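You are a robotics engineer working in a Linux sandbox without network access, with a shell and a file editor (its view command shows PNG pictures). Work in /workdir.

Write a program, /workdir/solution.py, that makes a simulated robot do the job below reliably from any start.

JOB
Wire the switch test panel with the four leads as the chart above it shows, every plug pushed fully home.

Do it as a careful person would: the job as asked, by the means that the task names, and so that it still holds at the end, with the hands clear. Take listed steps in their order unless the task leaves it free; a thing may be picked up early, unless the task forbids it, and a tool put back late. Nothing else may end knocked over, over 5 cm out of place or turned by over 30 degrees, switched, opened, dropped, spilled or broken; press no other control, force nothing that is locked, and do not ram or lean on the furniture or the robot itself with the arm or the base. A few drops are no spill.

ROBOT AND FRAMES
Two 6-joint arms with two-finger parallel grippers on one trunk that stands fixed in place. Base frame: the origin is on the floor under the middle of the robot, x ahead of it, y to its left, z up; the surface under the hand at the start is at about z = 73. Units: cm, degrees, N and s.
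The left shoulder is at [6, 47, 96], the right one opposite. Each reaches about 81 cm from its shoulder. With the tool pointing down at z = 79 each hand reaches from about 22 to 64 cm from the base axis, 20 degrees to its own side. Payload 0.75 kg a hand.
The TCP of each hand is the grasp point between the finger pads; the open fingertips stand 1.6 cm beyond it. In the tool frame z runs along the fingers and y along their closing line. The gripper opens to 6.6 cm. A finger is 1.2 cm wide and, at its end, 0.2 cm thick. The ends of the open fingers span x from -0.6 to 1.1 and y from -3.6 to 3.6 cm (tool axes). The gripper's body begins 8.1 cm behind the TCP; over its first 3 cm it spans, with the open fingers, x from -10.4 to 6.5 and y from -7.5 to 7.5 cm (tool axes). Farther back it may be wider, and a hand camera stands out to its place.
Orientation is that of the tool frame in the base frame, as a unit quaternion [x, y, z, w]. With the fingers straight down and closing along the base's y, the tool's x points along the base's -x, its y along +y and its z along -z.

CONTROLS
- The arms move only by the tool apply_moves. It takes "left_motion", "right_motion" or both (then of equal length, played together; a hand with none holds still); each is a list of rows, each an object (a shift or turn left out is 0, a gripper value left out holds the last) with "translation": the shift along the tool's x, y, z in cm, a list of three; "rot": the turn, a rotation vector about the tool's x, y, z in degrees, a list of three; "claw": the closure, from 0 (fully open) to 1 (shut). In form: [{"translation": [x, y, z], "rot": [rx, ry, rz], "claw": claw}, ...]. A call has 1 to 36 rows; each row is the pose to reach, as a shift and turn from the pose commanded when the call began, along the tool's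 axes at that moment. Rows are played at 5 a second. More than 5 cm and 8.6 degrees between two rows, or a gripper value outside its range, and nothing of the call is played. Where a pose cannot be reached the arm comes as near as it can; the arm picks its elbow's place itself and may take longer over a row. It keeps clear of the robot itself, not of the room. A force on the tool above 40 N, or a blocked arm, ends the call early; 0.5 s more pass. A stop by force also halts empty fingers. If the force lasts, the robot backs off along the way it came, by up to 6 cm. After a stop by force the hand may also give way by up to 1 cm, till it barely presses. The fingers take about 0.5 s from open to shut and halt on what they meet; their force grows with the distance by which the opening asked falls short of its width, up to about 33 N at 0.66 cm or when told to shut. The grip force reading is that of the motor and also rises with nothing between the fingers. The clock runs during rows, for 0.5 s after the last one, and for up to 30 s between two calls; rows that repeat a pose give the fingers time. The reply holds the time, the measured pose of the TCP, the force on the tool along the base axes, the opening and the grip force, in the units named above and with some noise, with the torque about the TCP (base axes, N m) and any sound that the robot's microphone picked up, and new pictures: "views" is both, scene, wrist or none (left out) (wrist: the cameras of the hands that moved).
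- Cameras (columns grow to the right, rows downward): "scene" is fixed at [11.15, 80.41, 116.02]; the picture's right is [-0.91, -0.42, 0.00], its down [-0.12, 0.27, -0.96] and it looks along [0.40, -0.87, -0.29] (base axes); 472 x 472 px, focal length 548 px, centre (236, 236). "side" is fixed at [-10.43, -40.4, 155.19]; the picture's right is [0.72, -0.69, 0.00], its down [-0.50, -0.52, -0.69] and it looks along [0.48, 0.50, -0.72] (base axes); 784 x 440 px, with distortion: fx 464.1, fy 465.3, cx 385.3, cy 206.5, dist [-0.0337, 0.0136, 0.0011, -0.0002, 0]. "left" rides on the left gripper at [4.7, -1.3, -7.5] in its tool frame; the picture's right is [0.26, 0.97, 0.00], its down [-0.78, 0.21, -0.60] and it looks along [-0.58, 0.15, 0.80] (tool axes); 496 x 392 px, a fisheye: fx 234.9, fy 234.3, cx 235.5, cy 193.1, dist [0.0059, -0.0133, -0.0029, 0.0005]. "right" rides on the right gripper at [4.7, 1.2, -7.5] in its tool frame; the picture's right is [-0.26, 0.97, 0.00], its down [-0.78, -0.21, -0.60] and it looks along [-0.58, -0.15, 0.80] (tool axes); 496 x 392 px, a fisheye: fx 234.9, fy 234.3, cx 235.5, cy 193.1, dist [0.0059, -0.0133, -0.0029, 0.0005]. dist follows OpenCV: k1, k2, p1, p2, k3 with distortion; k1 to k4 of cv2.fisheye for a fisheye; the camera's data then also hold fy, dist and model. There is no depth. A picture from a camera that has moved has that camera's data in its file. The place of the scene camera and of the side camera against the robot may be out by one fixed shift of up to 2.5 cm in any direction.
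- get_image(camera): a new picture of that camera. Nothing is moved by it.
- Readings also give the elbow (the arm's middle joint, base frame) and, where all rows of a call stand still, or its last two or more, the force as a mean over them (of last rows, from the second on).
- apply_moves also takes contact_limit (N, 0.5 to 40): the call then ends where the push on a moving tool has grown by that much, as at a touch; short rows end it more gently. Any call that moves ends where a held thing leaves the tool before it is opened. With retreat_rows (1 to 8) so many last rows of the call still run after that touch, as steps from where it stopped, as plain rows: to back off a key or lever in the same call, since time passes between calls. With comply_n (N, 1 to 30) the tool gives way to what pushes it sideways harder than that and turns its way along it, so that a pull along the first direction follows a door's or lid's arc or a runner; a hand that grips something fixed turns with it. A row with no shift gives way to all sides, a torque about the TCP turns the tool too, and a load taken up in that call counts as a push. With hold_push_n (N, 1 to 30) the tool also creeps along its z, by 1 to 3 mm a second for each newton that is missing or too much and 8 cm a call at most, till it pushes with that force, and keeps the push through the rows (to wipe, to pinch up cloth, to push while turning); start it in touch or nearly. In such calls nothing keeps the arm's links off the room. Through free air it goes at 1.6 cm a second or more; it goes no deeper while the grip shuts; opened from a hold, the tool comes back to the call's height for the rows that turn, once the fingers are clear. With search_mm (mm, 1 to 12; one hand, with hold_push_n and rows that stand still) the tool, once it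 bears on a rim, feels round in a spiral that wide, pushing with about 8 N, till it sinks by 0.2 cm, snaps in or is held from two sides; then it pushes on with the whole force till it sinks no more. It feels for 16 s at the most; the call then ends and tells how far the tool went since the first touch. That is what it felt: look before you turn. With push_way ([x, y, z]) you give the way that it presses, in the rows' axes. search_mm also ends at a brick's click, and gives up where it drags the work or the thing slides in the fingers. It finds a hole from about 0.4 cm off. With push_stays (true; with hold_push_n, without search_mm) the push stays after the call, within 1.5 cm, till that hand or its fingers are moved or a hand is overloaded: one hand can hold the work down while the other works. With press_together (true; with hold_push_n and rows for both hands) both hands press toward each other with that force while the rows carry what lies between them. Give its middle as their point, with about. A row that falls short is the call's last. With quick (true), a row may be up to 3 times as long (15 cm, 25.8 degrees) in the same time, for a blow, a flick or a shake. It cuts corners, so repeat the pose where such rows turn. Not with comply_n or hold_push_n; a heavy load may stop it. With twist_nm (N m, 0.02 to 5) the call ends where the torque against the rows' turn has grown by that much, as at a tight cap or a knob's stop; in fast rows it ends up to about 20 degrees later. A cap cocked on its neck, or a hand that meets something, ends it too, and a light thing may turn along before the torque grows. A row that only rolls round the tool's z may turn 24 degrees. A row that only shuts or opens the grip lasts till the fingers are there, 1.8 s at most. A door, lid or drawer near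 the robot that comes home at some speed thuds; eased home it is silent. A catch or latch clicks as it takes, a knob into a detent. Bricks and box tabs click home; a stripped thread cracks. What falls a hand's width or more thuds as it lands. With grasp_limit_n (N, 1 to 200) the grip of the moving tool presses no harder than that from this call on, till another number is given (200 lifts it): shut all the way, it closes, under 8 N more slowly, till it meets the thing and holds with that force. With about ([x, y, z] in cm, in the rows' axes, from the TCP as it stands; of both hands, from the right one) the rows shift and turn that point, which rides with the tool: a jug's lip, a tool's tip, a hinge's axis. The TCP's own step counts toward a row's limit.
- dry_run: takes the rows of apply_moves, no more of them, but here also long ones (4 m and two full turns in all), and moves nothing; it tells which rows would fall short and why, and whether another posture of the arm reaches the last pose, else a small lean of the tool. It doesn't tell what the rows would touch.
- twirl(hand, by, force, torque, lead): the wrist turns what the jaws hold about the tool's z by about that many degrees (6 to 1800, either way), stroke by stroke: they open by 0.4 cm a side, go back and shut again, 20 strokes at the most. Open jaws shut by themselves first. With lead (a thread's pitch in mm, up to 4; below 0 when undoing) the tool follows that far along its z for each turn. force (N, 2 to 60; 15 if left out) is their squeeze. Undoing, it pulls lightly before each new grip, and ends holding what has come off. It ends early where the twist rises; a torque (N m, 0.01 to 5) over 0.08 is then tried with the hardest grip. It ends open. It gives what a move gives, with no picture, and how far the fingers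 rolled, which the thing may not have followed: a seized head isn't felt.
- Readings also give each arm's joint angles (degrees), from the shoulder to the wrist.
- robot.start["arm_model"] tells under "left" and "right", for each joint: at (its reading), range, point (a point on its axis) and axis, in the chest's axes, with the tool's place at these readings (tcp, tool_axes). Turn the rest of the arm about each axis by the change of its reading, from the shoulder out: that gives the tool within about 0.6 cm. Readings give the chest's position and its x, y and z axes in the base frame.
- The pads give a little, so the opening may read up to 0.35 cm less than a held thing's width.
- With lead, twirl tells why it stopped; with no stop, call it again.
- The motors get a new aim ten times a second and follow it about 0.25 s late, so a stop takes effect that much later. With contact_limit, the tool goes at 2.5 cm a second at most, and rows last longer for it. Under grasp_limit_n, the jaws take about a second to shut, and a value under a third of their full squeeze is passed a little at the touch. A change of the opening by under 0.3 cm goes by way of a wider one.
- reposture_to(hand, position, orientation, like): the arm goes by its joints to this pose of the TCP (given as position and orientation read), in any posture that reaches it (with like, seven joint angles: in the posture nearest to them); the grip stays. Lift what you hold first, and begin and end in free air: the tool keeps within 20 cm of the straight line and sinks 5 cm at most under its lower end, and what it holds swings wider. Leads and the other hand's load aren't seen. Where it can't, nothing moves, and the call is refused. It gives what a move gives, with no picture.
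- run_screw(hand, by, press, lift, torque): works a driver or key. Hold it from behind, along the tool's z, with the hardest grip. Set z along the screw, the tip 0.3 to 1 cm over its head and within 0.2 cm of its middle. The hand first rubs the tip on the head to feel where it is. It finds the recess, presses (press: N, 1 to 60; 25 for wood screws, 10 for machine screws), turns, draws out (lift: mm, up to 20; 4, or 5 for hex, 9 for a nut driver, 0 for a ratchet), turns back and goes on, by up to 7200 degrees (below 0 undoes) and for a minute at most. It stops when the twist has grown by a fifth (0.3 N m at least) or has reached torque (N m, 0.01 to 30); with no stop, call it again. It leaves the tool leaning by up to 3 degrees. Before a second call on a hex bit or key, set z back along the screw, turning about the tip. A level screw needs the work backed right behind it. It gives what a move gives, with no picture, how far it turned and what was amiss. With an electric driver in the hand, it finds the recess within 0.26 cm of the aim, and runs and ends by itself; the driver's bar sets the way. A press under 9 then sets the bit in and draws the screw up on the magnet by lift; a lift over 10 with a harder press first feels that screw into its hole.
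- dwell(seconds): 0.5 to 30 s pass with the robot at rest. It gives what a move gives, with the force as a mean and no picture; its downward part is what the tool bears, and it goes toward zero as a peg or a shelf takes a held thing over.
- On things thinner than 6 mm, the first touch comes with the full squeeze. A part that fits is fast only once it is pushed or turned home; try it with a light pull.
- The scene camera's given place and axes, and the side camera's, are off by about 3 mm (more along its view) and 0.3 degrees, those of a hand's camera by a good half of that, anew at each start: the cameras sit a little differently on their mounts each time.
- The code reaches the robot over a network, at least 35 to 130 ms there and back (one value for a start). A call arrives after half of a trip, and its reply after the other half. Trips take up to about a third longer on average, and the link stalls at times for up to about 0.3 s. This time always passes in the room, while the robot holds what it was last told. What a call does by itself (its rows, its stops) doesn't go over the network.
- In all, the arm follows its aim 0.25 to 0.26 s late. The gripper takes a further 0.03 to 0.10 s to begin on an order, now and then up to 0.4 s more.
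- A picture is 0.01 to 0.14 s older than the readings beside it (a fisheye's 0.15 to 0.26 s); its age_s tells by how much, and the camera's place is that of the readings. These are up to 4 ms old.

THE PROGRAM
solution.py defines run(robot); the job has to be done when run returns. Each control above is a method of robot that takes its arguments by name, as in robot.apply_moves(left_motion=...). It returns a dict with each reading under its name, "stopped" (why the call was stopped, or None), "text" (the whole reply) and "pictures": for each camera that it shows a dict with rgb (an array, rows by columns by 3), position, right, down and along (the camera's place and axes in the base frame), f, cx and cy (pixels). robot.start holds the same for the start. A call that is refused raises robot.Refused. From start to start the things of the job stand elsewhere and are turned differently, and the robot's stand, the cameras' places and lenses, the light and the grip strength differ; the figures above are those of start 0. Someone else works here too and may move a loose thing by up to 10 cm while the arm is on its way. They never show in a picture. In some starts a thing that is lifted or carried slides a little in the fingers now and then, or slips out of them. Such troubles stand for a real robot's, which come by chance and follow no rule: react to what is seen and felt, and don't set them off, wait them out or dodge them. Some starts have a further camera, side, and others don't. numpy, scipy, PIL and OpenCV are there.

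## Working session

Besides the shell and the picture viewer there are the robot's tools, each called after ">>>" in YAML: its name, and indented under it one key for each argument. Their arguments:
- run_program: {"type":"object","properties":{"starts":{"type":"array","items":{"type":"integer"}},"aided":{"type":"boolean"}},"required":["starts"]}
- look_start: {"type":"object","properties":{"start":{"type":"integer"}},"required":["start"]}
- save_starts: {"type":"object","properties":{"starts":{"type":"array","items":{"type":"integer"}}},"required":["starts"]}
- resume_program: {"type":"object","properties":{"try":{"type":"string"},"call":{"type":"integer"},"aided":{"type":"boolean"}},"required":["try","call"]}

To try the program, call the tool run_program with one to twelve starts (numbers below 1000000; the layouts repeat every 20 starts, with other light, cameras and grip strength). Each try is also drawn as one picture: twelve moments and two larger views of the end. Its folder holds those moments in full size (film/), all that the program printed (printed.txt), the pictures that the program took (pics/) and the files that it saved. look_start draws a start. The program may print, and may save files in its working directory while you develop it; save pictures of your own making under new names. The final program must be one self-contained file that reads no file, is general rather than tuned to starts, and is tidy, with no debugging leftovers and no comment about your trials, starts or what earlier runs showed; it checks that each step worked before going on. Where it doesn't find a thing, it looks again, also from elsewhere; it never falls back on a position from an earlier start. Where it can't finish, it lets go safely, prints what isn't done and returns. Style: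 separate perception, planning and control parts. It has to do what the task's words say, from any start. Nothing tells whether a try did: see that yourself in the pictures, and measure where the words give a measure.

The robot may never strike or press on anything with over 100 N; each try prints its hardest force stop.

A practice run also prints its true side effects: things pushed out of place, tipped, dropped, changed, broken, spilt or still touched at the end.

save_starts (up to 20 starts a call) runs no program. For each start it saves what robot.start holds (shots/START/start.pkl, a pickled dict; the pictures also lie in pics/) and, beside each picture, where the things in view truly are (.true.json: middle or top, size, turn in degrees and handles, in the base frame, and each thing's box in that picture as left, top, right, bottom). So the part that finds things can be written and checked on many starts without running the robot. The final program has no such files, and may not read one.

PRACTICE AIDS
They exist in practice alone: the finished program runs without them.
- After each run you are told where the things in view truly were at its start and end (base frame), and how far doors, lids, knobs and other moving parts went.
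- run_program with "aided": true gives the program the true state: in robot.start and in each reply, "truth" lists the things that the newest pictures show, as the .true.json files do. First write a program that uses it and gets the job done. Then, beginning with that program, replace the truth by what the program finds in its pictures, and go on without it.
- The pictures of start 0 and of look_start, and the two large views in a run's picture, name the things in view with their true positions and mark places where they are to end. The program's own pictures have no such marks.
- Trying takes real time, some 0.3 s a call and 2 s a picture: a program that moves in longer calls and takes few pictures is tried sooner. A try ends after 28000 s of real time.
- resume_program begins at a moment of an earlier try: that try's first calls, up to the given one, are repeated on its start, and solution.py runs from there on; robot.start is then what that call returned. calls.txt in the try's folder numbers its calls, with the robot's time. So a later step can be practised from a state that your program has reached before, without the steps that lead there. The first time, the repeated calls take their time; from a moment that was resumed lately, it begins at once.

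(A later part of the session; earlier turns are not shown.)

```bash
        snapped = "snap" in hand.reply["text"] and tip()[0] > 0.5
        if not snapped and (tip()[0] > PIN_LENGTH + 1.0 or force > (MOST_PUSH if inside else MOST_PUSH_OUTSIDE)):
            break
    return snapped


def leave(hand, socket, roll):
    """Let go of a plug in its socket and draw the hand away."""
    away = entry_poses(socket, roll)[2] @ hand.load.hold.inverse()
    hand.relax()
    let_go(hand)
    hand.scene.served.add(socket)
    hand.slide(away, look=False)
    hand.scene.filled.add(socket)


def plug_in(hand, planner, socket):
    """Carry the held plug to a socket, push it home and leave it there."""
    router, load = hand.router(), hand.load
    entries = planner.entries(hand.side, hand.plug, load.hold, socket)
    entries.sort(key=lambda entry: entry[0] + np.abs(entry[2] - hand.q)[3:].sum() / 150.0)
    roll, path = next(((roll, path) for _, roll, q in entries if (path := router.far_way(hand.q, [q]))), (0.0, None))
    hand.go(path, look=True, pace=2.5)
    for rise, aside in PROBES:
        slip = load.taken.step_to(load.hold)
        if np.linalg.norm(slip[:3]) > 0.9 or abs(slip[4]) > 14.0:
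            raise Setback(f"the {load.colour} plug has slid in the fingers")
        home = at_socket(socket, roll, 0.0, rise, aside)
        hand.slide(home.shifted([-PIN_LENGTH - 1.3, 0.0, 0.0]) @ load.hold.inverse())
        if push(hand, home, line_up(hand, home)):
            return leave(hand, socket, roll)
        hand.relax()
    raise Setback(f"the {load.colour} plug didn't go in")


def push_again(hand, planner, colour, socket):
    """Take hold of a plug that stands out of its socket and push it home."""
    scene, hold = hand.scene, grip_pose(*PUSHING_GRIPS[0][:2]).inverse()
    hand.plug = None
    scene.filled.discard(socket)
    _, roll, q = next(iter(planner.entries(hand.side, None, hold, socket)), (0.0, 0.0, None))
    if q is None:
        raise Setback(f"the {hand.side} arm can't reach the {colour} plug")
    hand.travel(entry_poses(socket, roll)[2] @ hold.inverse(), q, RELEASING)
    tool = at_socket(socket, roll, -scene.proud[socket]) @ hold.inverse()
    hand.slide(tool)
    hand.settle(tool, 0.2)
    hand.grip(0.0)
    hand.load = Load(colour, hold, hold, None)
    hand.check(True)
    push(hand, hand.held(), Creep(hand))
    leave(hand, socket, roll)


def withdraw(hand):
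    """Get a hand out from between the plugs, by the first straight way that is open."""
    back = -hand.pose().R[:, 2] * [1.0, 1.0, 0.0]
    for shift in (5.0 * UP + 3.0 * back, 5.0 * UP, [-4.0, 0.0, 4.0], [-4.0, 0.0, 0.5]):
        path = hand.router(laden=False).close_way(hand.q, hand.pose().shifted(shift))
        if path is not None:
            return hand.follow(path, pace=2.0)
    return False


def put_back(hand, spot):
    """After a setback: lay what the hand still holds on the spot, or else on the mat below, and withdraw."""
    if hand.load is not None and hand.opening > 0.15:
        with contextlib.suppress(Setback):
            hand.slide(hand.pose().shifted([min(-4.0 - hand.held().out(PIN_TIP)[0], 0.0), 0.0, 0.0]), look=False)
            lay_down(hand, spot)
            return
    if hand.load is not None and hand.opening > 0.15:
        path = hand.router(laden=False).close_way(hand.q, touching_mat(hand.pose(), hand.load.hold))
        if path is not None:
            hand.follow(path, pace=2.0)
    let_go(hand, max(hand.opening, RELEASING))
    if hand.pose().p[2] < 10.0:
        withdraw(hand)


E
cat > src/50_job.py <<'E'
# ======================================================================================
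# The job
# ======================================================================================

# Places of the left hand, mirrored for the right one, as (x, y, z, yaw, tilt).
FIRST_LOOKS = [(30.0, 16.0, 97.0, 0.0, 28.0), (28.0, 8.0, 99.0, 0.0, 24.0), (28.0, 24.0, 97.0, -15.0, 28.0),
               (32.0, 14.0, 101.0, 15.0, 20.0)]  # base frame
ASIDE = (27.0, 36.0, 99.0, 0.0, 10.0)  # base frame
POSTS = [(-24.0, 9.0, 20.0, 0.0, 18.0), (-20.0, 27.0, 22.0, 0.0, 24.0)]  # panel frame
MORE_POSTS = [(-19.0, 3.0, 15.0, -15.0, 25.0), (-17.0, 19.0, 16.0, 0.0, 8.0), (-25.0, 17.0, 18.0, 0.0, -10.0),
              (-18.0, 33.0, 18.0, 0.0, 10.0)]  # panel frame
MOST_ROUNDS, MOST_IDLE_ROUNDS = 50, 3


def place_for(side, place):
    x, y, z, yaw, tilt = place
    way = 1.0 if side == "left" else -1.0
    return Pose([x, way * y, z], tool_axes(way * yaw, tilt))


class Job:
    def __init__(self, robot):
        self.scene, self.history, self.pushed_again = Scene(), [], []
        self.hands = {side: Hand(robot, side, self.scene) for side in SIDES}
        left, right = self.hands.values()
        left.partner, right.partner = right, left

    def find_panel(self):
        """Let each hand look until it sees the panel, and start the calibration from that."""
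        fixes = {}
        for side, hand in self.hands.items():
            for place in FIRST_LOOKS:
                path = hand.kinematics.line(hand.q, place_for(side, place))
                if path is None or not hand.follow(path, opening=FULL_OPENING, views="wrist"):
                    continue
                view = hand.picture()
                hand.mount, _ = fit_mount([hand.first_view, view], hand.mount, FULL_OPENING)
                mask_own_hand(view, hand.mount, FULL_OPENING)
                if fix := search_panel(view):
                    fixes[side] = fix
                    break
            else:
                raise Setback(f"the {side} hand's camera can't find the panel")
        calibration = Calibration({side: hand.kinematics for side, hand in self.hands.items()},
                                  {side: hand.mount for side, hand in self.hands.items()},
                                  self.hands["left"].view.reported @ fixes["left"].pose.inverse())
        for side, hand in self.hands.items():
            hand.calibration = calibration
            calibration.update(side, hand.q, fixes[side])
        self.scene.views = [hand.look() for hand in self.hands.values()]

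    def visit(self, hand, tool, look=True):
        """Send an empty hand to a pose; if there is no way, it draws back and tries once more."""
        for _ in range(2):
            try:
                view = hand.travel(tool, opening=FULL_OPENING, look=look)
                self.scene.views += [view] * look
                return
            except Setback:
                withdraw(hand)

    def step_aside(self, hand):
        tool = hand.model().base @ place_for(hand.side, ASIDE)
        if np.linalg.norm(hand.pose().p - tool.p) > 4.0:
            self.visit(hand, tool, look=False)

    def look_from(self, posts):
        """Each hand in turn visits those of the posts that it can reach."""
        for hand in sorted(self.hands.values(), key=lambda hand: hand.pose().p[2]):
            for post in posts:
                tool = place_for(hand.side, post)
                if hand.router(FULL_OPENING).can_stand(tool):
                    self.visit(hand, tool)
            self.step_aside(hand)

    def read_scene(self):
        """Work out from the pictures which sockets are filled and where the other plugs lie.  True if all add up."""
        scene = self.scene
        scene.wiring = scene.wiring or read_chart(scene.views)
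        if scene.wiring is None:
            return False
        sure, scene.proud = True, {}
        for colour in COLOURS:
            for socket in scene.served.intersection(scene.wiring[colour]):
                seen, gap = seated_plug(scene.views, colour, socket) or (None, 0.0)
                sure &= seen is not None and not 0.3 < seen < 0.8
                if seen is not None:
                    (scene.filled.add if seen > 0.55 else scene.filled.discard)(socket)
                if socket in scene.filled and gap > 0.25:
                    scene.proud[socket], sure = gap, False
            count = len(scene.free_sockets(colour))
            scene.loose[colour] = locate_plugs(scene.views, colour, count, scene.loose[colour])
            sure &= sum(plug.score > 0.6 for plug in scene.loose[colour]) == count
        return sure

    def survey(self, thorough):
        """Bring the scene up to date, looking from more places if something is in doubt."""
        self.look_from(POSTS)
        if thorough or not self.read_scene():
            self.look_from(MORE_POSTS)
            self.read_scene()
        if self.scene.wiring is None:
            raise Setback("the chart can't be read")

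    def planner(self):
        return Planner({side: hand.model() for side, hand in self.hands.items()}, self.scene, self.history)

    def make(self, move):
        hand = self.hands[move.grip.side]
        self.history.append(move)
        try:
            take(hand, move)
            if move.socket is None:
                lay_down(hand, move.spot)
            else:
                plug_in(hand, self.planner(), move.socket)
            move.worked = True
        except Setback as setback:
            print(f"Trying again: {setback}.")
            put_back(hand, flat(move.plug.pose))
        self.scene.loose[move.colour] = []

    def seat(self, socket):
        colour = next(colour for colour in COLOURS if socket in self.scene.wiring[colour])
        hand = self.hands["left" if (self.calibration_base() @ Pose(SOCKETS[socket])).p[1] > 0.0 else "right"]
        self.pushed_again.append(socket)
        try:
            push_again(hand, self.planner(), colour, socket)
        except Setback as setback:
            print(f"Trying again: {setback}.")
            let_go(hand)
            withdraw(hand)

    def calibration_base(self):
        return self.hands["left"].model().base.inverse()

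    def do(self):
        self.find_panel()
        scene, idle = self.scene, 0
        for _ in range(MOST_ROUNDS):
            self.survey(thorough=idle > 0)
            proud = [socket for socket in scene.proud if self.pushed_again.count(socket) < 2]
            if proud:
                self.seat(proud[0])
            elif len(scene.filled) == len(SOCKETS):
                return
            elif move := self.planner().next_move():
                idle = 0
                self.make(move)
            elif (idle := idle + 1) >= MOST_IDLE_ROUNDS:
                raise Setback("no way was found to the remaining plugs")
            scene.views = []
        raise Setback("too many tries were needed")

    def unfinished(self):
        scene = self.scene
        if not scene.wiring:
            return ["no lead is plugged in"]
        return ([f"{len(scene.free_sockets(colour))} {colour} plug(s) not plugged in" for colour in COLOURS if scene.free_sockets(colour)]
                + [f"the plug in socket {socket + 1} from the left may not be fully home" for socket in scene.proud])


def run(robot):
    job = Job(robot)
    try:
        job.do()
    except Setback as setback:
        print(f"Stopped: {setback}.")
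    print("Not done: " + "; ".join(job.unfinished()) if job.unfinished() else "All four leads are plugged in as the chart shows.")
E
sed -i 's/^import copy$/import contextlib\nimport copy/' src/10_geometry.py
python3 - <<'E'
p='/workdir/tmp/hook.py'; s=open(p).read()
a=s.index('def looked')
s=s[:a]+'''def looked(v,h):
    P=lambda p:None if p is None else (p.p.copy(),p.R.copy())
    LOG[-1].update(pic=h.reply['pictures'][h.side],pose=P(v.pose),mount=P(h.mount),mat=h.mat,hold=P(h.load and h.load.hold),taken=P(h.load and h.load.taken),fix=(h.fix.dots,h.fix.lines,h.fix.score),colour=CUR[0],filled=set(h.scene.filled),partner=h.partner.balls(),q=h.q.copy(),state=h.calibration.state.copy())
    if not h.fix.good() and TAG[0]!='take': note('   poor fix',TAG[0],h.fix.dots,h.fix.lines,round(h.fix.score))
    if h.load is not None:
        B=h.held(); t=min(tr(h,CUR[0]),key=lambda t:np.linalg.norm(t[0]-B.p),default=None)
        note('   inhand',h.load.taken.step_to(h.load.hold)[[0,2,4]],'tip',B.out([1.4,0,0]),*(['true-mid',t[0]-B.out([-1.4,0,0]),t[1:]] if t else []))
wrapm(Hand,'look',after=looked)
def settag(t): return lambda *a,**k: TAG.__setitem__(0,t)
G=globals()
SNAP=[]
def scene_note(r,j,*a,**k):
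    s=j.scene
    note('SCENE t=%d sim=%d'%(time.time()-T0,max(h.reply['clock'] for h in j.hands.values())),len(s.views),'views',sorted(s.filled),s.proud or '',' '.join(c+':'+' '.join('(%.1f,%.1f,%.1f,%.0f|%.2f)'%(*p.middle,p.yaw,p.score) for p in ps) for c,ps in s.loose.items() if ps))
    LOG[-1].update(scene=dict(wiring=s.wiring,filled=set(s.filled),loose={c:[(p.pose.p,p.pose.R,p.covariance,p.score) for p in ps] for c,ps in s.loose.items()},nviews=len(s.views),models={k:(lambda m:(m.base.p,m.base.R,m.offsets,m.tip.p,m.tip.R))(h.model()) for k,h in j.hands.items()}))
    if j.hands['left'].reply['clock']>SIMLIMIT: raise Setback('time limit')
wrapm(Job,'survey',settag('survey'),scene_note)
def planned(m,p):
    if m is None: return note('MOVE none')
    CUR[0]=m.colour; z=m.grip.tool.R[:,2]
    note('MOVE t=%d'%(time.time()-T0),m.colour,m.plug.middle[:2],round(m.plug.yaw),m.grip.side,'tilt',round(np.degrees(np.arctan2(z[0],-z[2]))),'rev' if m.grip.tool.R[1,1]<0 else '','open',m.grip.opening,'FOULED'*int(m.grip.fouled),'->',m.socket if m.spot is None else (m.spot.out(PLUG_MIDDLE)[:2],round(yaw_of(m.spot.R[:,0]))))
wrapm(Planner,'next_move',after=planned)
wrapm(G,'take',settag('take'),lambda r,h,m: note('  took',h.opening,m.grip.tool.inverse().step_to(h.load.taken)[[0,2,4]]))
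wrapm(G,'follow_plug',after=lambda r,v,c,p: note('   plug',r.middle,round(r.yaw,1),round(r.score,2),round(fit_score(v,v.maps[c],r.pose),2)))
wrapm(G,'lay_down',settag('lay'))
wrapm(G,'plug_in',settag('in'))
wrapm(G,'push_again',lambda *a: (note('AGAIN',a[2:]),settag('again')()))
TRACE=[]
def sent(r,h,*a,**k):
    if getattr(h,'load',None) is not None and TAG[0] in('in','again'): TRACE.append(h.held().out(PIN_TIP))
wrapm(Arm,'send',after=sent)
def trace(name,home):
    note('   '+name,' '.join('%.2f/%.2f/%.2f'%(t[0],*(t-home.p)[1:]) for t in TRACE).replace('0.','.')); TRACE.clear()
wrapm(G,'line_up',lambda *a: TRACE.__delitem__(slice(0,-1)),lambda r,h,home: trace('lined',home))
wrapm(G,'push',after=lambda r,h,home,c: (trace('pushed',home),note('  PUSH',r,'roll',rv(home.R)[0].round(),'q',h.q.round())))
wrapm(G,'put_back',lambda *a: (note('SETBACK',sys.exc_info()[1]),settag('recover')()))
wrapm(G,'withdraw',lambda *a: note('  withdraw',sys.exc_info()[1]))
import sys
SIMLIMIT=1800
_run=run
def run(robot):
    try: _run(Spy(robot))
    except Exception: note(traceback.format_exc()); print(traceback.format_exc()[-400:])
    finally: note('END t=%d'%(time.time()-T0)); pickle.dump(LOG,open('log.pkl','wb'))
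'''
open(p,'w').write(s)
E
./build.sh tmp/hook.py && echo ok
```

```text
ok
```

```bash
cd /workdir && ls && wc -l src/*.py tmp/hook.py && cat build.sh && cat src/10_geometry.py src/11_model.py
```

```text
__pycache__
build.sh
pics
runs
shots
solution.py
src
start0
tmp
   151 src/10_geometry.py
    63 src/11_model.py
   230 src/20_panel.py
   197 src/21_plugs.py
   137 src/22_survey.py
    49 src/23_calibration.py
   105 src/30_kinematics.py
   130 src/31_room.py
   312 src/32_moves.py
   149 src/40_arm.py
   116 src/41_hand.py
   198 src/42_handling.py
   169 src/50_job.py
    74 tmp/hook.py
  2080 total
#!/bin/bash
# usage: build.sh [extra main file]
cd /workdir
cat src/[0-9]*.py > tmp/lib.py
if [ -n "$1" ]; then cat tmp/lib.py "$@" > solution.py; else cp tmp/lib.py solution.py; fi
python3 -m py_compile solution.py
"""Wire the two-way switch test panel as its chart shows.

Units are cm, degrees and N.  The parts, in order: geometry, perception, planning, control, the job.
"""
import contextlib
import copy
import itertools
from dataclasses import dataclass

import cv2
import numpy as np
from scipy import ndimage
from scipy.optimize import least_squares
from scipy.spatial import ConvexHull
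from scipy.spatial.transform import Rotation

# ======================================================================================
# Geometry
# ======================================================================================

SIDES = ("left", "right")
UP = np.array([0.0, 0.0, 1.0])


def turn(axes, angles):
    return Rotation.from_euler(axes, angles, degrees=True).as_matrix()


def about_z(angle):
    c, s = np.cos(np.radians(angle)), np.sin(np.radians(angle))
    return np.array([[c, -s, 0.0], [s, c, 0.0], [0.0, 0.0, 1.0]])


def about_y(angle):
    c, s = np.cos(np.radians(angle)), np.sin(np.radians(angle))
    return np.array([[c, 0.0, s], [0.0, 1.0, 0.0], [-s, 0.0, c]])


def unit(v):
    return v / np.linalg.norm(v, axis=-1, keepdims=True)


def heading(yaw):
    return np.array([np.cos(np.radians(yaw)), np.sin(np.radians(yaw)), 0.0])


def yaw_of(v):
    return float(np.degrees(np.arctan2(v[1], v[0])))


def wrap(angle):
    return (angle + 180.0) % 360.0 - 180.0


def tool_axes(yaw, tilt, roll=0.0):
    """Fingers down, closing across the heading `yaw`, their tips swung forward by `tilt`."""
    return turn("ZXY", [yaw, roll, -tilt]) @ np.diag([-1.0, 1.0, -1.0])


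class Pose:
    """A rigid placement: origin p, and axes as the columns of R."""

    def __init__(self, p=(0.0, 0.0, 0.0), R=None):
        self.p = np.array(p, float)
        self.R = np.eye(3) if R is None else np.array(R, float)

    def __matmul__(self, other):
        return Pose(self.p + self.R @ other.p, self.R @ other.R)

    def inverse(self):
        return Pose(-self.R.T @ self.p, self.R.T)

    def out(self, points):
        return np.asarray(points, float) @ self.R.T + self.p

    def into(self, points):
        return (np.asarray(points, float) - self.p) @ self.R

    def shifted(self, shift):
        return Pose(self.p + shift, self.R)

    def nudged(self, step):
        """Shifted by step[:3] and turned by the rotation vector step[3:], both in its own axes."""
        return self @ Pose(step[:3], Rotation.from_rotvec(step[3:], degrees=True).as_matrix())

    def step_to(self, other):
        return np.r_[self.into(other.p), Rotation.from_matrix(self.R.T @ other.R).as_rotvec(degrees=True)]

    def toward(self, other, share):
        return self.nudged(self.step_to(other) * share)


class View:
    """One picture with its lens; `pose` places the camera, `reported` is where the robot says it is."""

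    def __init__(self, picture):
        self.rgb = picture["rgb"]
        axes = np.column_stack([picture["right"], picture["down"], picture["along"]])
        self.reported = Pose(picture["position"], Rotation.from_matrix(axes).as_matrix())
        self.pose = self.reported
        self.focal = np.array([picture["f"], picture.get("fy", picture["f"])])
        self.centre = np.array([picture["cx"], picture["cy"]])
        self.lens = np.asarray(picture["dist"], float)
        self.image = self.rgb.astype(np.float32)
        self.tone = np.log(self.image.mean(axis=2) + 8.0)
        self.clear = np.ones(self.tone.shape, np.float32)
        self.maps, self.plugs = {}, {}

    def _stretch(self, angle):
        return 1.0 + angle ** 2 * np.polyval(self.lens[::-1], angle ** 2)

    def pixels(self, points, pose=None):
        q = (pose or self.pose).into(points)
        radius = np.hypot(q[..., 0], q[..., 1]) + 1e-9
        angle = np.minimum(np.arctan2(radius, q[..., 2]), 1.6)
        return q[..., :2] * (angle * self._stretch(angle) / radius)[..., None] * self.focal + self.centre

    def rays(self, pixels):
        x = (np.asarray(pixels, float) - self.centre) / self.focal
        radius = np.linalg.norm(x, axis=-1) + 1e-9
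        angle = radius
        for _ in range(4):
            angle = radius / self._stretch(angle)
        q = np.concatenate([x * (np.sin(angle) / radius)[..., None], np.cos(angle)[..., None]], axis=-1)
        return q @ self.pose.R.T

    def on_level(self, pixels, z):
        rays = self.rays(pixels)
        return self.pose.p + rays * ((z - self.pose.p[2]) / rays[..., 2])[..., None]


def sample(image, pixels):
    """The image's values at an array of (column, row) places; 0 outside it."""
    flat = np.asarray(pixels, np.float32).reshape(-1, 2)
    rows = len(flat) // 1024 + 1
    table = np.resize(flat, (rows * 1024, 2)).reshape(rows, 1024, 2)
    values = cv2.remap(image, table, None, cv2.INTER_LINEAR, borderMode=cv2.BORDER_CONSTANT)
    return values.reshape((-1,) + image.shape[2:])[:len(flat)].reshape(np.shape(pixels)[:-1] + image.shape[2:])


def climb(score, start, steps, rounds=4, span=2):
    """Maximise score(rows of parameters) on grids that close in on the best place."""
    best, steps = np.array(start, float), np.array(steps, float)
    grid = np.array(list(itertools.product(range(-span, span + 1), repeat=len(best))), float)
    for _ in range(rounds):
        trials = best + grid * steps
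        values = score(trials)
        best, steps = trials[np.argmax(values)], steps / 2.0
    return best, float(values.max())


# ======================================================================================
# Shapes of the things.  Panel frame: origin at the middle of the face's foot, x into the
# panel, y to the left, z up from the bench.
# ======================================================================================

SOCKET_Y = np.array([25.0, 15.5, 10.0, 4.5, -4.5, -10.0, -15.5, -25.0])
SOCKET_Z = 5.0
SOCKETS = np.array([[0.0, y, SOCKET_Z] for y in SOCKET_Y])
CHART_DOTS = SOCKETS + [9.0, 0.0, 20.5]
DOTS = np.vstack([SOCKETS, CHART_DOTS])
DOT_RADIUS = 0.8
FRAME_SIDES = [(29.2, 20.8), (18.46, 1.52), (-1.54, -18.46), (-20.8, -29.2)]
FRAME_FOOT, FRAME_HEAD = 0.86, 16.49
BENCH_Z = 73.0

# Two convex pieces of one finger in the tool frame, y counted outward from its pad.
FINGER = [np.array([(-0.3, 0, 1.6), (0.85, 0, 1.6), (0.85, 0.2, 1.6), (-0.3, 0.2, 1.6), (1.3, 0.3, -4.6),
                    (-1.2, 0.1, -4.6), (1.7, 2.7, -3.4), (-1.2, 2.7, -3.4)]),
          np.array([(1.3, 0.3, -4.6), (-1.2, 0.1, -4.6), (1.7, 2.9, -3.1), (1.7, 3.5, -4.0), (-1.2, 3.5, -4.0),
                    (1.6, 0.8, -8.0), (-1.2, 0.2, -8.0), (1.6, 3.3, -8.0), (-1.0, 3.3, -8.0)])]
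# The outline of a fingertip as its hand's camera sees it: outer edge, the end, inner edge.
FINGERTIP = np.array([(1.19, 1.17, -0.4), (0.85, 0.06, 1.6), (-0.22, 0.06, 1.6), (-0.5, 0.07, -0.4)])


# Plug frame: origin at the middle of the body's front, x along the pin.
COLOURS = ("red", "yellow", "blue", "black")
PLUG_HALF, PLUG_LENGTH, PIN_LENGTH, NECK_LENGTH = 0.645, 3.2, 1.4, 1.0


def lathe(*sections):
    """Corners of a convex solid along x; each section is (x, half width, corner radius)."""
    angles = np.radians([quarter + within for quarter in (0, 90, 180, 270) for within in (1, 45, 89)])
    around = np.column_stack([np.cos(angles), np.sin(angles)])
    return np.vstack([np.column_stack([np.full(len(angles), x), np.sign(around) * (half - radius) + radius * around])
                      for x, half, radius in sections])


PLUG_BODY = lathe((0.0, PLUG_HALF - 0.145, 0.225), (-0.145, PLUG_HALF, 0.37),
                  (0.145 - PLUG_LENGTH, PLUG_HALF, 0.37), (-PLUG_LENGTH, PLUG_HALF - 0.145, 0.225))
PLUG_NECK = lathe((-PLUG_LENGTH, 0.475, 0.475), (-PLUG_LENGTH - NECK_LENGTH, 0.275, 0.275))
PLUG_PIN = lathe((0.0, 0.22, 0.22), (PIN_LENGTH, 0.22, 0.22))
PLUG_TAIL = lathe((-PLUG_LENGTH - NECK_LENGTH + 0.15, 0.3, 0.3), (-PLUG_LENGTH - NECK_LENGTH - 1.5, 0.4, 0.4))
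PLUG_MIDDLE = np.array([-PLUG_LENGTH / 2.0, 0.0, 0.0])


def frame_points():
    """Points on the outlines printed round the four fields of the face, and the lines' directions."""
    points, along = [], []
    for left, right in FRAME_SIDES:
        for y in (left, right):
            for z in np.arange(FRAME_FOOT + 0.9, FRAME_HEAD - 0.8, 1.0):
                points.append((0.0, y, z))
                along.append((0.0, 0.0, 1.0))
        for z in (FRAME_FOOT, FRAME_HEAD):
            for y in np.arange(right + 1.0, left - 0.9, 1.25):
                points.append((0.0, y, z))
                along.append((0.0, 1.0, 0.0))
    return np.array(points), np.array(along)


FRAME_POINTS, FRAME_ALONG = frame_points()
```

```bash
cd /workdir && cat src/31_room.py src/32_moves.py
```

```text
# ======================================================================================
# Planning: keeping clear of things
# ======================================================================================

# Boxes in the panel frame: the panel, two switches, the lamp, chart and wall, and the next workplace.
FIXTURES = np.array([[(0.0, -30.0, 0.0), (10.0, 30.0, 16.9)],
                     [(-2.2, 6.2, 9.0), (0.0, 13.8, 16.3)], [(-2.2, -13.8, 9.0), (0.0, -6.2, 16.3)],
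                     [(-2.6, -27.2, 10.3), (0.0, -22.8, 14.8)], [(8.0, -99.0, 0.0), (99.0, 99.0, 99.0)],
                     [(-99.0, 47.0, 0.0), (99.0, 99.0, 5.0)], [(-8.0, 45.0, 0.0), (99.0, 99.0, 30.0)]])
# The robot's own deck, in the base frame.
DECK = np.array([[(-99.0, -99.0, 0.0), (17.5, 99.0, 83.5)]])
PLUG_BALLS = np.array([(1.0, 0.0, 0.0, 0.35), (-0.5, 0.0, 0.0, 0.75), (-1.25, 0.0, 0.0, 0.75), (-2.0, 0.0, 0.0, 0.75),
                       (-2.7, 0.0, 0.0, 0.75), (-3.7, 0.0, 0.0, 0.5)])
CABLE_ROOT = np.array([-PLUG_LENGTH - NECK_LENGTH, 0.0, 0.0])
CABLE_SPAN = 25.0


def hand_balls(opening):
    """Balls (x, y, z, radius) in the tool frame that cover the hand."""
    finger = np.array([(-0.1, 0.15, 1.4, 0.25), (0.65, 0.15, 1.4, 0.25), (0.25, 0.2, 0.5, 0.7), (0.25, 0.6, -1.0, 1.2),
                       (0.25, 1.2, -2.8, 1.6), (-0.6, 1.8, -4.7, 1.7), (1.1, 1.8, -4.7, 1.7)]) + [0.0, opening / 2.0, 0.0, 0.0]
    half = np.vstack([finger, [(0.0, 3.0, -8.7, 2.1), (0.0, 6.0, -8.7, 2.1), (5.0, 1.3, -8.2, 1.7),
                               (-9.4, 1.3, -11.3, 1.8), (-7.2, 1.3, -12.4, 1.8)]])
    body = [(0.0, 0.0, -8.7, 2.1), (-0.8, 0.0, -12.0, 3.6), (-0.5, 0.0, -16.0, 4.0), (0.0, 0.0, -20.0, 4.0)]
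    return np.vstack([half, half * [1.0, -1.0, 1.0, 1.0], body])


def placed_balls(pose, balls):
    return np.column_stack([pose.out(balls[:, :3]), balls[:, 3]])


def arm_balls(model, q, balls):
    """The balls that ride with the tool, and some along the forearm, at a posture."""
    elbow, wrist, tool = model.links(q)
    forearm = wrist + np.linspace(0.2, 1.0, 5)[:, None] * (elbow - wrist)
    return np.vstack([placed_balls(tool, balls), np.column_stack([forearm, np.full(len(forearm), 4.0)])])


def box_distance(points, boxes):
    beyond = np.maximum(boxes[:, 0] - points[..., None, :], points[..., None, :] - boxes[:, 1])
    return (np.linalg.norm(np.maximum(beyond, 0.0), axis=-1) + np.minimum(beyond.max(axis=-1), 0.0)).min(axis=-1)


class Router:
    """Finds ways for one arm that keep clear of the fixtures and of the balls `others`.

    With a plug in the hand (`hold`: its pose in the tool frame) they also keep it upright and, if its
    lead is tied to `anchor`, within the cable's span of that.
    """

    def __init__(self, model, others, opening, hold=None, anchor=None):
        self.model, self.others, self.hold, self.anchor = model, others, hold, anchor
        self.balls = hand_balls(opening)
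        if hold is not None:
            self.balls = np.vstack([self.balls, placed_balls(hold, PLUG_BALLS)])

    def clearance(self, path):
        """For each posture, the room to the nearest thing and to the bench."""
        balls = np.array([arm_balls(self.model, q, self.balls) for q in path])
        points = balls[..., :3]
        room = np.minimum(box_distance(points, FIXTURES), box_distance(self.model.base.into(points), DECK))
        apart = np.linalg.norm(points[..., None, :] - self.others[:, :3], axis=-1) - self.others[:, 3]
        room = np.minimum(room, apart.min(axis=-1, initial=np.inf))
        return (room - balls[..., 3]).min(axis=1), (points[..., 2] - balls[..., 3]).min(axis=1)

    def postures(self, tool, slack=JOINT_MARGIN):
        return [q for q in self.model.postures(tool) if self.model.slack(q) > slack]

    def can_stand(self, tool):
        """The postures for a tool pose that leave room all round."""
        return [q for q in self.postures(tool, JOINT_MARGIN + 3.0) if self.clearance([q])[0][0] > 0.7]

    def close_way(self, q, tool, margin=0.25):
        """The straight way to a pose near the work, or None."""
        path = self.model.line(q, tool)
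        if path is None:
            return None
        room = self.clearance([q] + path)[0]
        return path if room[1:].min() > min(margin, room[0] - 0.1) else None

    def _safe(self, path):
        room, height = self.clearance(path)
        if room.min() < min(2.0, room[0] - 0.2, room[-1] - 0.2) or height.min() < min(4.0, height[0] - 0.2, height[-1] - 0.2):
            return False
        if self.hold is None:
            return True
        plugs = [self.model.tool(q) @ self.hold for q in path]
        if min(plug.R[2, 2] for plug in plugs) < min(0.6, plugs[0].R[2, 2] - 0.1, plugs[-1].R[2, 2] - 0.1):
            return False
        spans = [0.0 if self.anchor is None else np.linalg.norm(plug.out(CABLE_ROOT) - self.anchor) for plug in plugs]
        return max(spans) < max(CABLE_SPAN, spans[0] + 0.5)

    def _leg(self, a, b):
        line = self.model.line(a, self.model.tool(b))
        smooth = line is not None and np.abs(line[-1] - b).max() < 1.0 and np.abs(np.diff([a] + line, axis=0)).max() < 9.0
        if smooth and self._safe([a] + line):
            return line
        swing = self.model.swing(a, b)
        return swing if swing is not None and min(map(self.model.slack, swing)) > 0.5 and self._safe([a] + swing) else None

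    def _clearings(self, q):
        """Postures above and behind q, where the hand has more room."""
        tool = self.model.tool(q)
        lines = (self.model.line(q, tool.shifted(shift)) for shift in ([0, 0, 4], [-4, 0, 3], [-8, 0, 8], [-14, 0, 14]))
        return [line[-1] for line in lines if line is not None]

    def _length(self, chain):
        return sum(np.linalg.norm((b - a) * [1.0, 1.0, 1.0, 0.3, 0.3, 0.3]) + 3.0 for a, b in zip(chain, chain[1:]))

    def far_way(self, q, goals):
        """The shortest safe way from q to one of the postures `goals`, or None."""
        if len(goals) == 1 and (direct := self._leg(q, goals[0])) is not None:
            return direct
        firsts = [[q]] + [[q, via] for via in self._clearings(q)]
        lasts = [last for goal in goals for last in [[goal]] + [[via, goal] for via in self._clearings(goal)]]
        legs = {}
        for chain in sorted((first + last for first in firsts for last in lasts), key=self._length):
            path = []
            for a, b in zip(chain, chain[1:]):
                key = (id(a), id(b))
                if key not in legs:
                    legs[key] = self._leg(a, b)
                if legs[key] is None:
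                    break
                path += legs[key]
            else:
                return path
        return None


# ======================================================================================
# Planning: what a springy lead does when one of its plugs is moved
# ======================================================================================

LEAD_SPAN = 27.0


def splay(span):
    """How far each plug of a relaxed lead points away from the line between the two."""
    return np.interp(span, [0.0, 6.7, 13.7, 20.0, 25.0, 28.0, 33.0], [130.0, 113.0, 90.0, 68.0, 47.0, 33.0, 0.0])


def handedness(plug, other):
    """+1 if `plug` is the left end of its lead, seen from the lead's bow; -1 if it is the right one."""
    return 1.0 if np.cross(plug.R[:, 0] + other.R[:, 0], plug.p - other.p)[2] > 0.0 else -1.0


def lead_after(plug, other, middles, yaws):
    """For new places of a plug: the strain on its lead in degrees, and the other plug's middles and yaws."""
    way, yaw = handedness(plug, other), yaw_of(plug.R[:, 0])
    old, new = (plug.out(PLUG_MIDDLE) - other.out(PLUG_MIDDLE))[:2], (middles - other.out(PLUG_MIDDLE))[:, :2]
    span, swing = np.linalg.norm(new, axis=1), wrap(np.degrees(np.arctan2(new[:, 1], new[:, 0])) - yaw_of(old))
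    relaxed = yaw_of(old) - way * splay(np.linalg.norm(old))
    strain = wrap(yaw - relaxed) + relaxed + wrap(yaws - yaw) - (yaw_of(old) + swing - way * splay(span))
    facing = yaw_of(old) + swing - way * (180.0 - splay(span))
    return (np.abs(strain), middles[:, :2] - unit(new + 1e-9) * np.minimum(span, LEAD_SPAN)[:, None],
            wrap(facing + np.clip(wrap(yaw_of(other.R[:, 0]) - facing), -20.0, 20.0)))


class Scene:
    """What is known of the leads: their sockets, which of these are filled, and where the loose plugs lie."""

    def __init__(self):
        self.wiring, self.views = {}, []
        self.loose = {colour: [] for colour in COLOURS}
        self.served, self.filled, self.proud = set(), set(), {}

    def free_sockets(self, colour):
        return [socket for socket in self.wiring[colour] if socket not in self.filled]

    def anchor(self, colour):
        """Where the lead leaves the panel, if one end of it is plugged in."""
        return next((SOCKETS[socket] + CABLE_ROOT for socket in self.wiring[colour] if socket in self.filled), None)

    def other_end(self, colour, plug):
        """The other plug of the same lead, or None if that isn't known."""
        ends = [Pose(SOCKETS[socket]) for socket in self.wiring[colour] if socket in self.filled]
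        return next(iter(ends + [other.pose for other in self.loose[colour] if other is not plug]), None)

    def own_socket(self, colour, plug):
        """The socket for a plug that leaves the two ends of its lead uncrossed."""
        sockets, other = self.free_sockets(colour), self.other_end(colour, plug)
        if other is None:
            return min(sockets, key=lambda socket: abs(SOCKET_Y[socket] - plug.middle[1]))
        return max(sockets, key=lambda socket: SOCKET_Y[socket] * handedness(plug.pose, other))

    def balls(self, without=None):
        """The plugs as obstacles; those in sockets with the stiff first stretch of their cables."""
        stub = np.vstack([PLUG_BALLS[1:], [(-5.0, 0.0, 0.0, 0.3), (-6.0, 0.0, -0.2, 0.2)]])
        balls = [placed_balls(Pose(SOCKETS[socket]), stub) for socket in self.filled]
        balls += [placed_balls(plug.pose, PLUG_BALLS) for plugs in self.loose.values() for plug in plugs if plug is not without]
        return np.vstack([np.zeros((0, 4))] + balls)

    def in_loop(self, colour, points, margin=2.2):
        """Whether the lead of that colour, plugged in at both ends, hangs over or round points of the mat."""
        sides = SOCKET_Y[self.wiring[colour]]
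        radius = np.ptp(sides) / 2.0
        bend = radius * np.pi / 2.0 - 20.3
        return np.hypot(np.minimum(points[..., 0] - bend, 0.0), points[..., 1] - sides.mean()) < radius + margin


# ======================================================================================
# Planning: which plug goes where, and how it is held
# ======================================================================================

# Grips as (yaw of the hand against the plug, tilt, cost).  A plug is pushed home only from behind.
PUSHING_GRIPS = [(0.0, 40.0, 0.0), (0.0, 46.0, 0.4), (0.0, 33.0, 0.4)]
CARRYING_GRIPS = PUSHING_GRIPS + [(0.0, 18.0, 0.6), (0.0, 0.0, 0.8), (180.0, 0.0, 1.5), (180.0, 20.0, 1.5), (180.0, 40.0, 1.5)]
OPENINGS = (3.2, 2.5, 1.9)
HOLDING, RELEASING = 1.3, 2.6
ROLLS = (0.0, 15.0, -15.0, 28.0, -28.0, 40.0, -40.0)
SPOT_YAWS, SPOT_MIDDLES = np.split(np.array([(yaw, x, y, PLUG_HALF) for yaw in np.arange(-80.0, 81.0, 20.0)
                                             for x in np.arange(-28.0, -6.0, 1.5) for y in np.arange(-30.0, 38.0, 2.0)]), [1], axis=1)
SPOT_YAWS = SPOT_YAWS.ravel()
FOOTPRINT = np.array([(x, y, -0.3) for x in np.arange(-2.4, 3.1, 0.9) for y in np.arange(-2.0, 2.1, 0.4)])
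FINGER_SWEEP = np.array(list(itertools.product(np.arange(-0.4, 1.3, 0.4), np.linspace(-0.5, 0.5, 11), np.arange(-4.0, 1.5, 0.35))))


def grip_pose(yaw, tilt):
    """The tool in a lying plug's frame: the fingertips just off the mat, the pads on the body's middle."""
    c, s = np.cos(np.radians(tilt)), np.sin(np.radians(tilt))
    height = 0.2 + 1.6 * c + 0.85 * s
    ahead = (height - 0.275 * s - 0.8) * s / c - 0.275 * c
    return Pose([-1.68, 0.0, height - PLUG_HALF] - ahead * heading(yaw), tool_axes(yaw, tilt))


def at_socket(socket, roll, depth, rise=0.0, aside=0.0):
    """A plug on a socket's axis with its front at `depth`, or off the axis toward its own top or left."""
    return Pose(SOCKETS[socket], turn("x", roll)) @ Pose([depth, aside, rise])


def entry_poses(socket, roll):
    """The plug as it comes up to a socket, as it sits in it, and where the open hand leaves to."""
    return at_socket(socket, roll, -4.5, 2.0), at_socket(socket, roll, 0.0), at_socket(socket, roll, -3.5, 5.5)


def at_spots(points):
    """Points given about a plug's middle, for a plug at each of the spots."""
    return SPOT_MIDDLES[:, None] + np.einsum("nij,kj->nki", turn("z", SPOT_YAWS), points)


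@dataclass
class Grip:
    """How a hand takes a plug.  It is `fouled` if another lead would come between the fingers with it."""
    side: str
    tool: Pose
    rise: np.ndarray
    opening: float
    hover: np.ndarray
    fouled: bool
    cost: float


@dataclass
class Move:
    """A plug is taken with a grip and goes either into a socket or to a spot on the mat."""
    colour: str
    plug: Sighting
    grip: Grip
    socket: int = None
    spot: Pose = None
    worked: bool = False


class Planner:
    """Chooses the next move.  `models` are the arms' kinematics, `history` the moves made so far."""

    def __init__(self, models, scene, history):
        self.models, self.scene, self.history = models, scene, history

    def router(self, side, plug, opening, hold=None, anchor=None):
        return Router(self.models[side], self.scene.balls(plug), opening, hold, anchor)

    def strain(self, side, q):
        return 15.0 / max(self.models[side].slack(q), 1.0)

    def repeats(self, plug, side, tool):
        """The cost of trying again what has gone wrong before."""
        near = [move.grip for move in self.history if not move.worked and np.linalg.norm(move.plug.middle - plug.middle) < 2.0]
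        return sum(2.0 if other.side == side and np.allclose(other.tool.R, tool.R) else 1.0 for other in near)

    def fouled(self, colour, tool, opening):
        points = tool.out(FINGER_SWEEP * [1.0, opening + 0.2, 1.0])
        others = [other for other in COLOURS if other != colour]
        return (strand(self.scene.views, others, points[points[:, 2] > 0.3]) > 0.45).sum() > 2

    def grips(self, colour, plug, kinds):
        """The ways in which the arms can take a plug, the best first."""
        found = []
        for side, (yaw, tilt, cost) in itertools.product(SIDES, kinds):
            tool = grip_pose(yaw, tilt)
            pose = resting(plug.pose) @ tool
            rises = [8.0 * UP + back * pose.R[:, 2] * [1.0, 1.0, 0.0] for back in (-4.5, 0.0)] + [np.array([-4.0, 0.0, 5.0])]
            routers = [self.router(side, plug, opening) for opening in OPENINGS]
            for q in routers[0].postures(pose):
                options = []
                for (narrow, router), rise in itertools.product(enumerate(routers), rises):
                    if all(option.fouled and option.opening > OPENINGS[narrow] for option in options) and router.clearance([q])[0][0] > 0.25:
                        way = router.close_way(q, pose.shifted(rise))
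                        if way is not None and router.model.slack(way[-1]) > JOINT_MARGIN:
                            fouled = self.fouled(colour, pose, OPENINGS[narrow])
                            total = cost + 0.6 * narrow + 4.0 * fouled + self.strain(side, q) + self.repeats(plug, side, tool)
                            options.append(Grip(side, tool, rise, OPENINGS[narrow], way[-1], fouled, total))
                found += sorted(options, key=lambda grip: grip.cost)[:1]
        return sorted(found, key=lambda grip: grip.cost)

    def entries(self, side, plug, hold, socket):
        """The ways in which an arm can push a plug home, the best first: (cost, roll, posture before the socket)."""
        router, found = self.router(side, plug, RELEASING), []
        for roll in ROLLS:
            before, home, after = (pose @ hold.inverse() for pose in entry_poses(socket, roll))
            for q in router.postures(home):
                room, height = router.clearance([q])
                if room[0] > 0.1 and height[0] > 2.0:
                    ways = [router.close_way(q, pose, margin=0.1) for pose in (before, after)]
                    if all(way is not None and np.abs(way[-1] - q).max() < 45.0 for way in ways):
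                        awkward = ramp(abs(q[4]), 22.0, 8.0) + 2.0 * ramp(room[0], 0.4, 0.1)
                        found.append((abs(roll) / 25.0 + self.strain(side, q) + awkward, roll, ways[0][-1]))
        return sorted(found, key=lambda entry: entry[0])

    def carry(self, colour, plug, grip, goals):
        """The way of the held plug from above its place to one of the postures `goals`, or None."""
        router = self.router(grip.side, plug, HOLDING, grip.tool.inverse(), self.scene.anchor(colour))
        return router.far_way(grip.hover, goals)

    def lead_costs(self, colour, plug, middles, yaws, ease):
        """The cost of what putting a plug at each of some places does to its lead, if `ease` degrees of strain are free."""
        scene, other = self.scene, self.scene.other_end(colour, plug)
        if other is None:
            return np.zeros(len(middles))
        strain, places, facings = lead_after(plug.pose, other, middles, yaws)
        drag = np.linalg.norm(places - other.out(PLUG_MIDDLE)[:2], axis=1)
        costs = np.maximum(strain - ease, 0.0) / ease
        if scene.anchor(colour) is not None:
            return costs + np.where(drag > 0.0, np.inf, 0.0)
        costs += 0.05 * drag + ramp(np.abs(facings), 60.0, 110.0) * 2.0
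        for lead in COLOURS:
            costs += 1.5 * (drag > 2.0) * (not scene.free_sockets(lead)) * scene.in_loop(lead, places)
        return costs

    def plugging(self, colour, most):
        """The best move that takes a plug straight into a socket, if its grip and its lead cost under `most`."""
        scene, options, entries = self.scene, [], {}
        for plug in scene.loose[colour]:
            for grip, socket in itertools.product(self.grips(colour, plug, PUSHING_GRIPS), scene.free_sockets(colour)):
                cost = 4.0 * grip.fouled + self.repeats(plug, grip.side, grip.tool) / 2.0
                if len(scene.free_sockets(colour)) == 2:
                    cost += self.lead_costs(colour, plug, SOCKETS[[socket]] + PLUG_MIDDLE, np.zeros(1), 45.0)[0]
                    cost += 1.5 * (socket != scene.own_socket(colour, plug))
                key = (grip.side, socket, round(grip.tool.R[2, 2], 3))
                if cost < most and key not in entries:
                    entries[key] = self.entries(grip.side, None, grip.tool.inverse(), socket)[:4]
                options += [(cost + grip.cost + entry + np.abs(q - grip.hover)[3:].sum() / 150.0, Move(colour, plug, grip, socket), q)
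                            for entry, _, q in (entries[key] if cost < most else [])]
        options.sort(key=lambda option: option[0])
        return next((move for _, move, q in options[:20] if self.carry(colour, move.plug, move.grip, [q]) is not None), None)

    def spot_costs(self, colour, plug, loops):
        """For each spot, how little it suits the plug, which is to stay out of the `loops` of those leads."""
        scene = self.scene
        costs = 8.0 * clutter(scene.views, [lead for lead in COLOURS if lead != colour], at_spots(FOOTPRINT)).mean(axis=1)
        costs += self.lead_costs(colour, plug, SPOT_MIDDLES, SPOT_YAWS, 18.0) + 0.006 * np.abs(SPOT_YAWS)
        costs += 0.03 * np.linalg.norm(SPOT_MIDDLES - plug.middle, axis=1)
        costs += 0.05 * np.linalg.norm(SPOT_MIDDLES - SOCKETS[scene.own_socket(colour, plug)], axis=1)
        for lead in COLOURS:
            costs += 3.0 * (lead in loops or not scene.free_sockets(lead)) * scene.in_loop(lead, SPOT_MIDDLES, 3.0)
        obstacles = scene.balls(plug)[:, :2]
        gaps = np.min([np.linalg.norm(points[:, None, :2] - obstacles, axis=-1).min(axis=1, initial=np.inf)
                       for points in np.moveaxis(at_spots(PLUG_AXIS[::2] - PLUG_MIDDLE), 1, 0)], axis=0)
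        moved = np.linalg.norm(SPOT_MIDDLES - plug.middle, axis=1) + np.abs(wrap(SPOT_YAWS - plug.yaw)) / 10.0
        return np.where((gaps > 3.0) & (moved > 3.0), costs + 1.5 * ramp(gaps, 5.5, 3.0), np.inf)

    def shifting(self, colour, plug, out_of=None):
        """The best move that lays a plug where it can be taken to its socket, and clear of lead `out_of`'s loop."""
        scene, grips = self.scene, self.grips(colour, plug, CARRYING_GRIPS)
        if not grips:
            return None
        waiting = [lead for lead in COLOURS if lead != colour and out_of is not None]
        costs = self.spot_costs(colour, plug, waiting)
        if grips[0].fouled:
            # Another lead may come along, so the plug is only drawn a little way out from under it.
            costs[np.abs(np.linalg.norm(SPOT_MIDDLES - plug.middle, axis=1) - 6.0) > 2.5] = np.inf
        else:
            grips = [grip for grip in grips if not grip.fouled]
            if out_of is not None:
                costs[scene.in_loop(out_of, SPOT_MIDDLES, 3.0)] = np.inf
        holds = [grip_pose(yaw, tilt) for yaw, tilt, _ in PUSHING_GRIPS]
        takers = [(self.router(side, plug, OPENINGS[0]), tool) for side, tool in itertools.product(SIDES, holds)
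                  if self.entries(side, plug, tool.inverse(), scene.own_socket(colour, plug))]
        routers = {side: self.router(side, plug, RELEASING) for side in SIDES}
        best, least, tries = None, np.inf, 0
        for index in np.argsort(costs)[:900]:
            if costs[index] + grips[0].cost >= least or tries > 40:
                break
            spot = lying_plug(SPOT_MIDDLES[index], SPOT_YAWS[index])
            settled = [lying_plug(SPOT_MIDDLES[index], SPOT_YAWS[index] + swing) for swing in (0.0, -15.0, 15.0)]
            ready = any(all(router.can_stand(pose @ tool) for pose in settled) for router, tool in takers)
            for grip in grips:
                cost = costs[index] + grip.cost + 4.0 * (not ready)
                router = routers[grip.side]
                ways = [router.close_way(q, (spot @ grip.tool).shifted(5.0 * UP)) for q in router.can_stand(spot @ grip.tool)] if cost < least else []
                goals = [way[-1] for way in ways if way is not None]
                tries += bool(goals)
                if goals and self.carry(colour, plug, grip, goals) is not None:
                    best, least = Move(colour, plug, grip, spot=spot), cost
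        return best

    def under_loop(self, colour):
        return [(other, plug) for other in COLOURS if other != colour for plug in self.scene.loose[other]
                if self.scene.in_loop(colour, plug.middle)]

    def leading_first(self, colour, plugs):
        """Plugs of a lead in the order in which they can go toward its sockets without passing each other."""
        goal = SOCKET_Y[self.scene.wiring[colour]].mean()
        return sorted(plugs, key=lambda plug: abs(plug.middle[1] - goal))

    def shifts_lately(self):
        """How many plugs have been shifted since one last went into a socket."""
        return len(list(itertools.takewhile(lambda move: move.socket is None or not move.worked, reversed(self.history))))

    def next_move(self):
        """A lead that is begun is finished first; before the next one, its loop's place is cleared of plugs."""
        scene, patient = self.scene, self.shifts_lately() < 7
        leads = [colour for colour in COLOURS if scene.loose[colour]]
        leads.sort(key=lambda colour: (len(scene.free_sockets(colour)), len(self.under_loop(colour)),
                                       -abs(SOCKET_Y[scene.wiring[colour]].mean())))
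        for colour in leads:
            covered = self.under_loop(colour) if patient and len(scene.free_sockets(colour)) == 2 else []
            for other in COLOURS:
                for plug in self.leading_first(other, [plug for lead, plug in covered if lead == other]):
                    if move := self.shifting(other, plug, out_of=colour):
                        return move
            if move := self.plugging(colour, 3.5 if patient else np.inf):
                return move
            for plug in self.leading_first(colour, scene.loose[colour]):
                if move := self.shifting(colour, plug):
                    return move
            if move := self.plugging(colour, np.inf):
                return move
        return None
```

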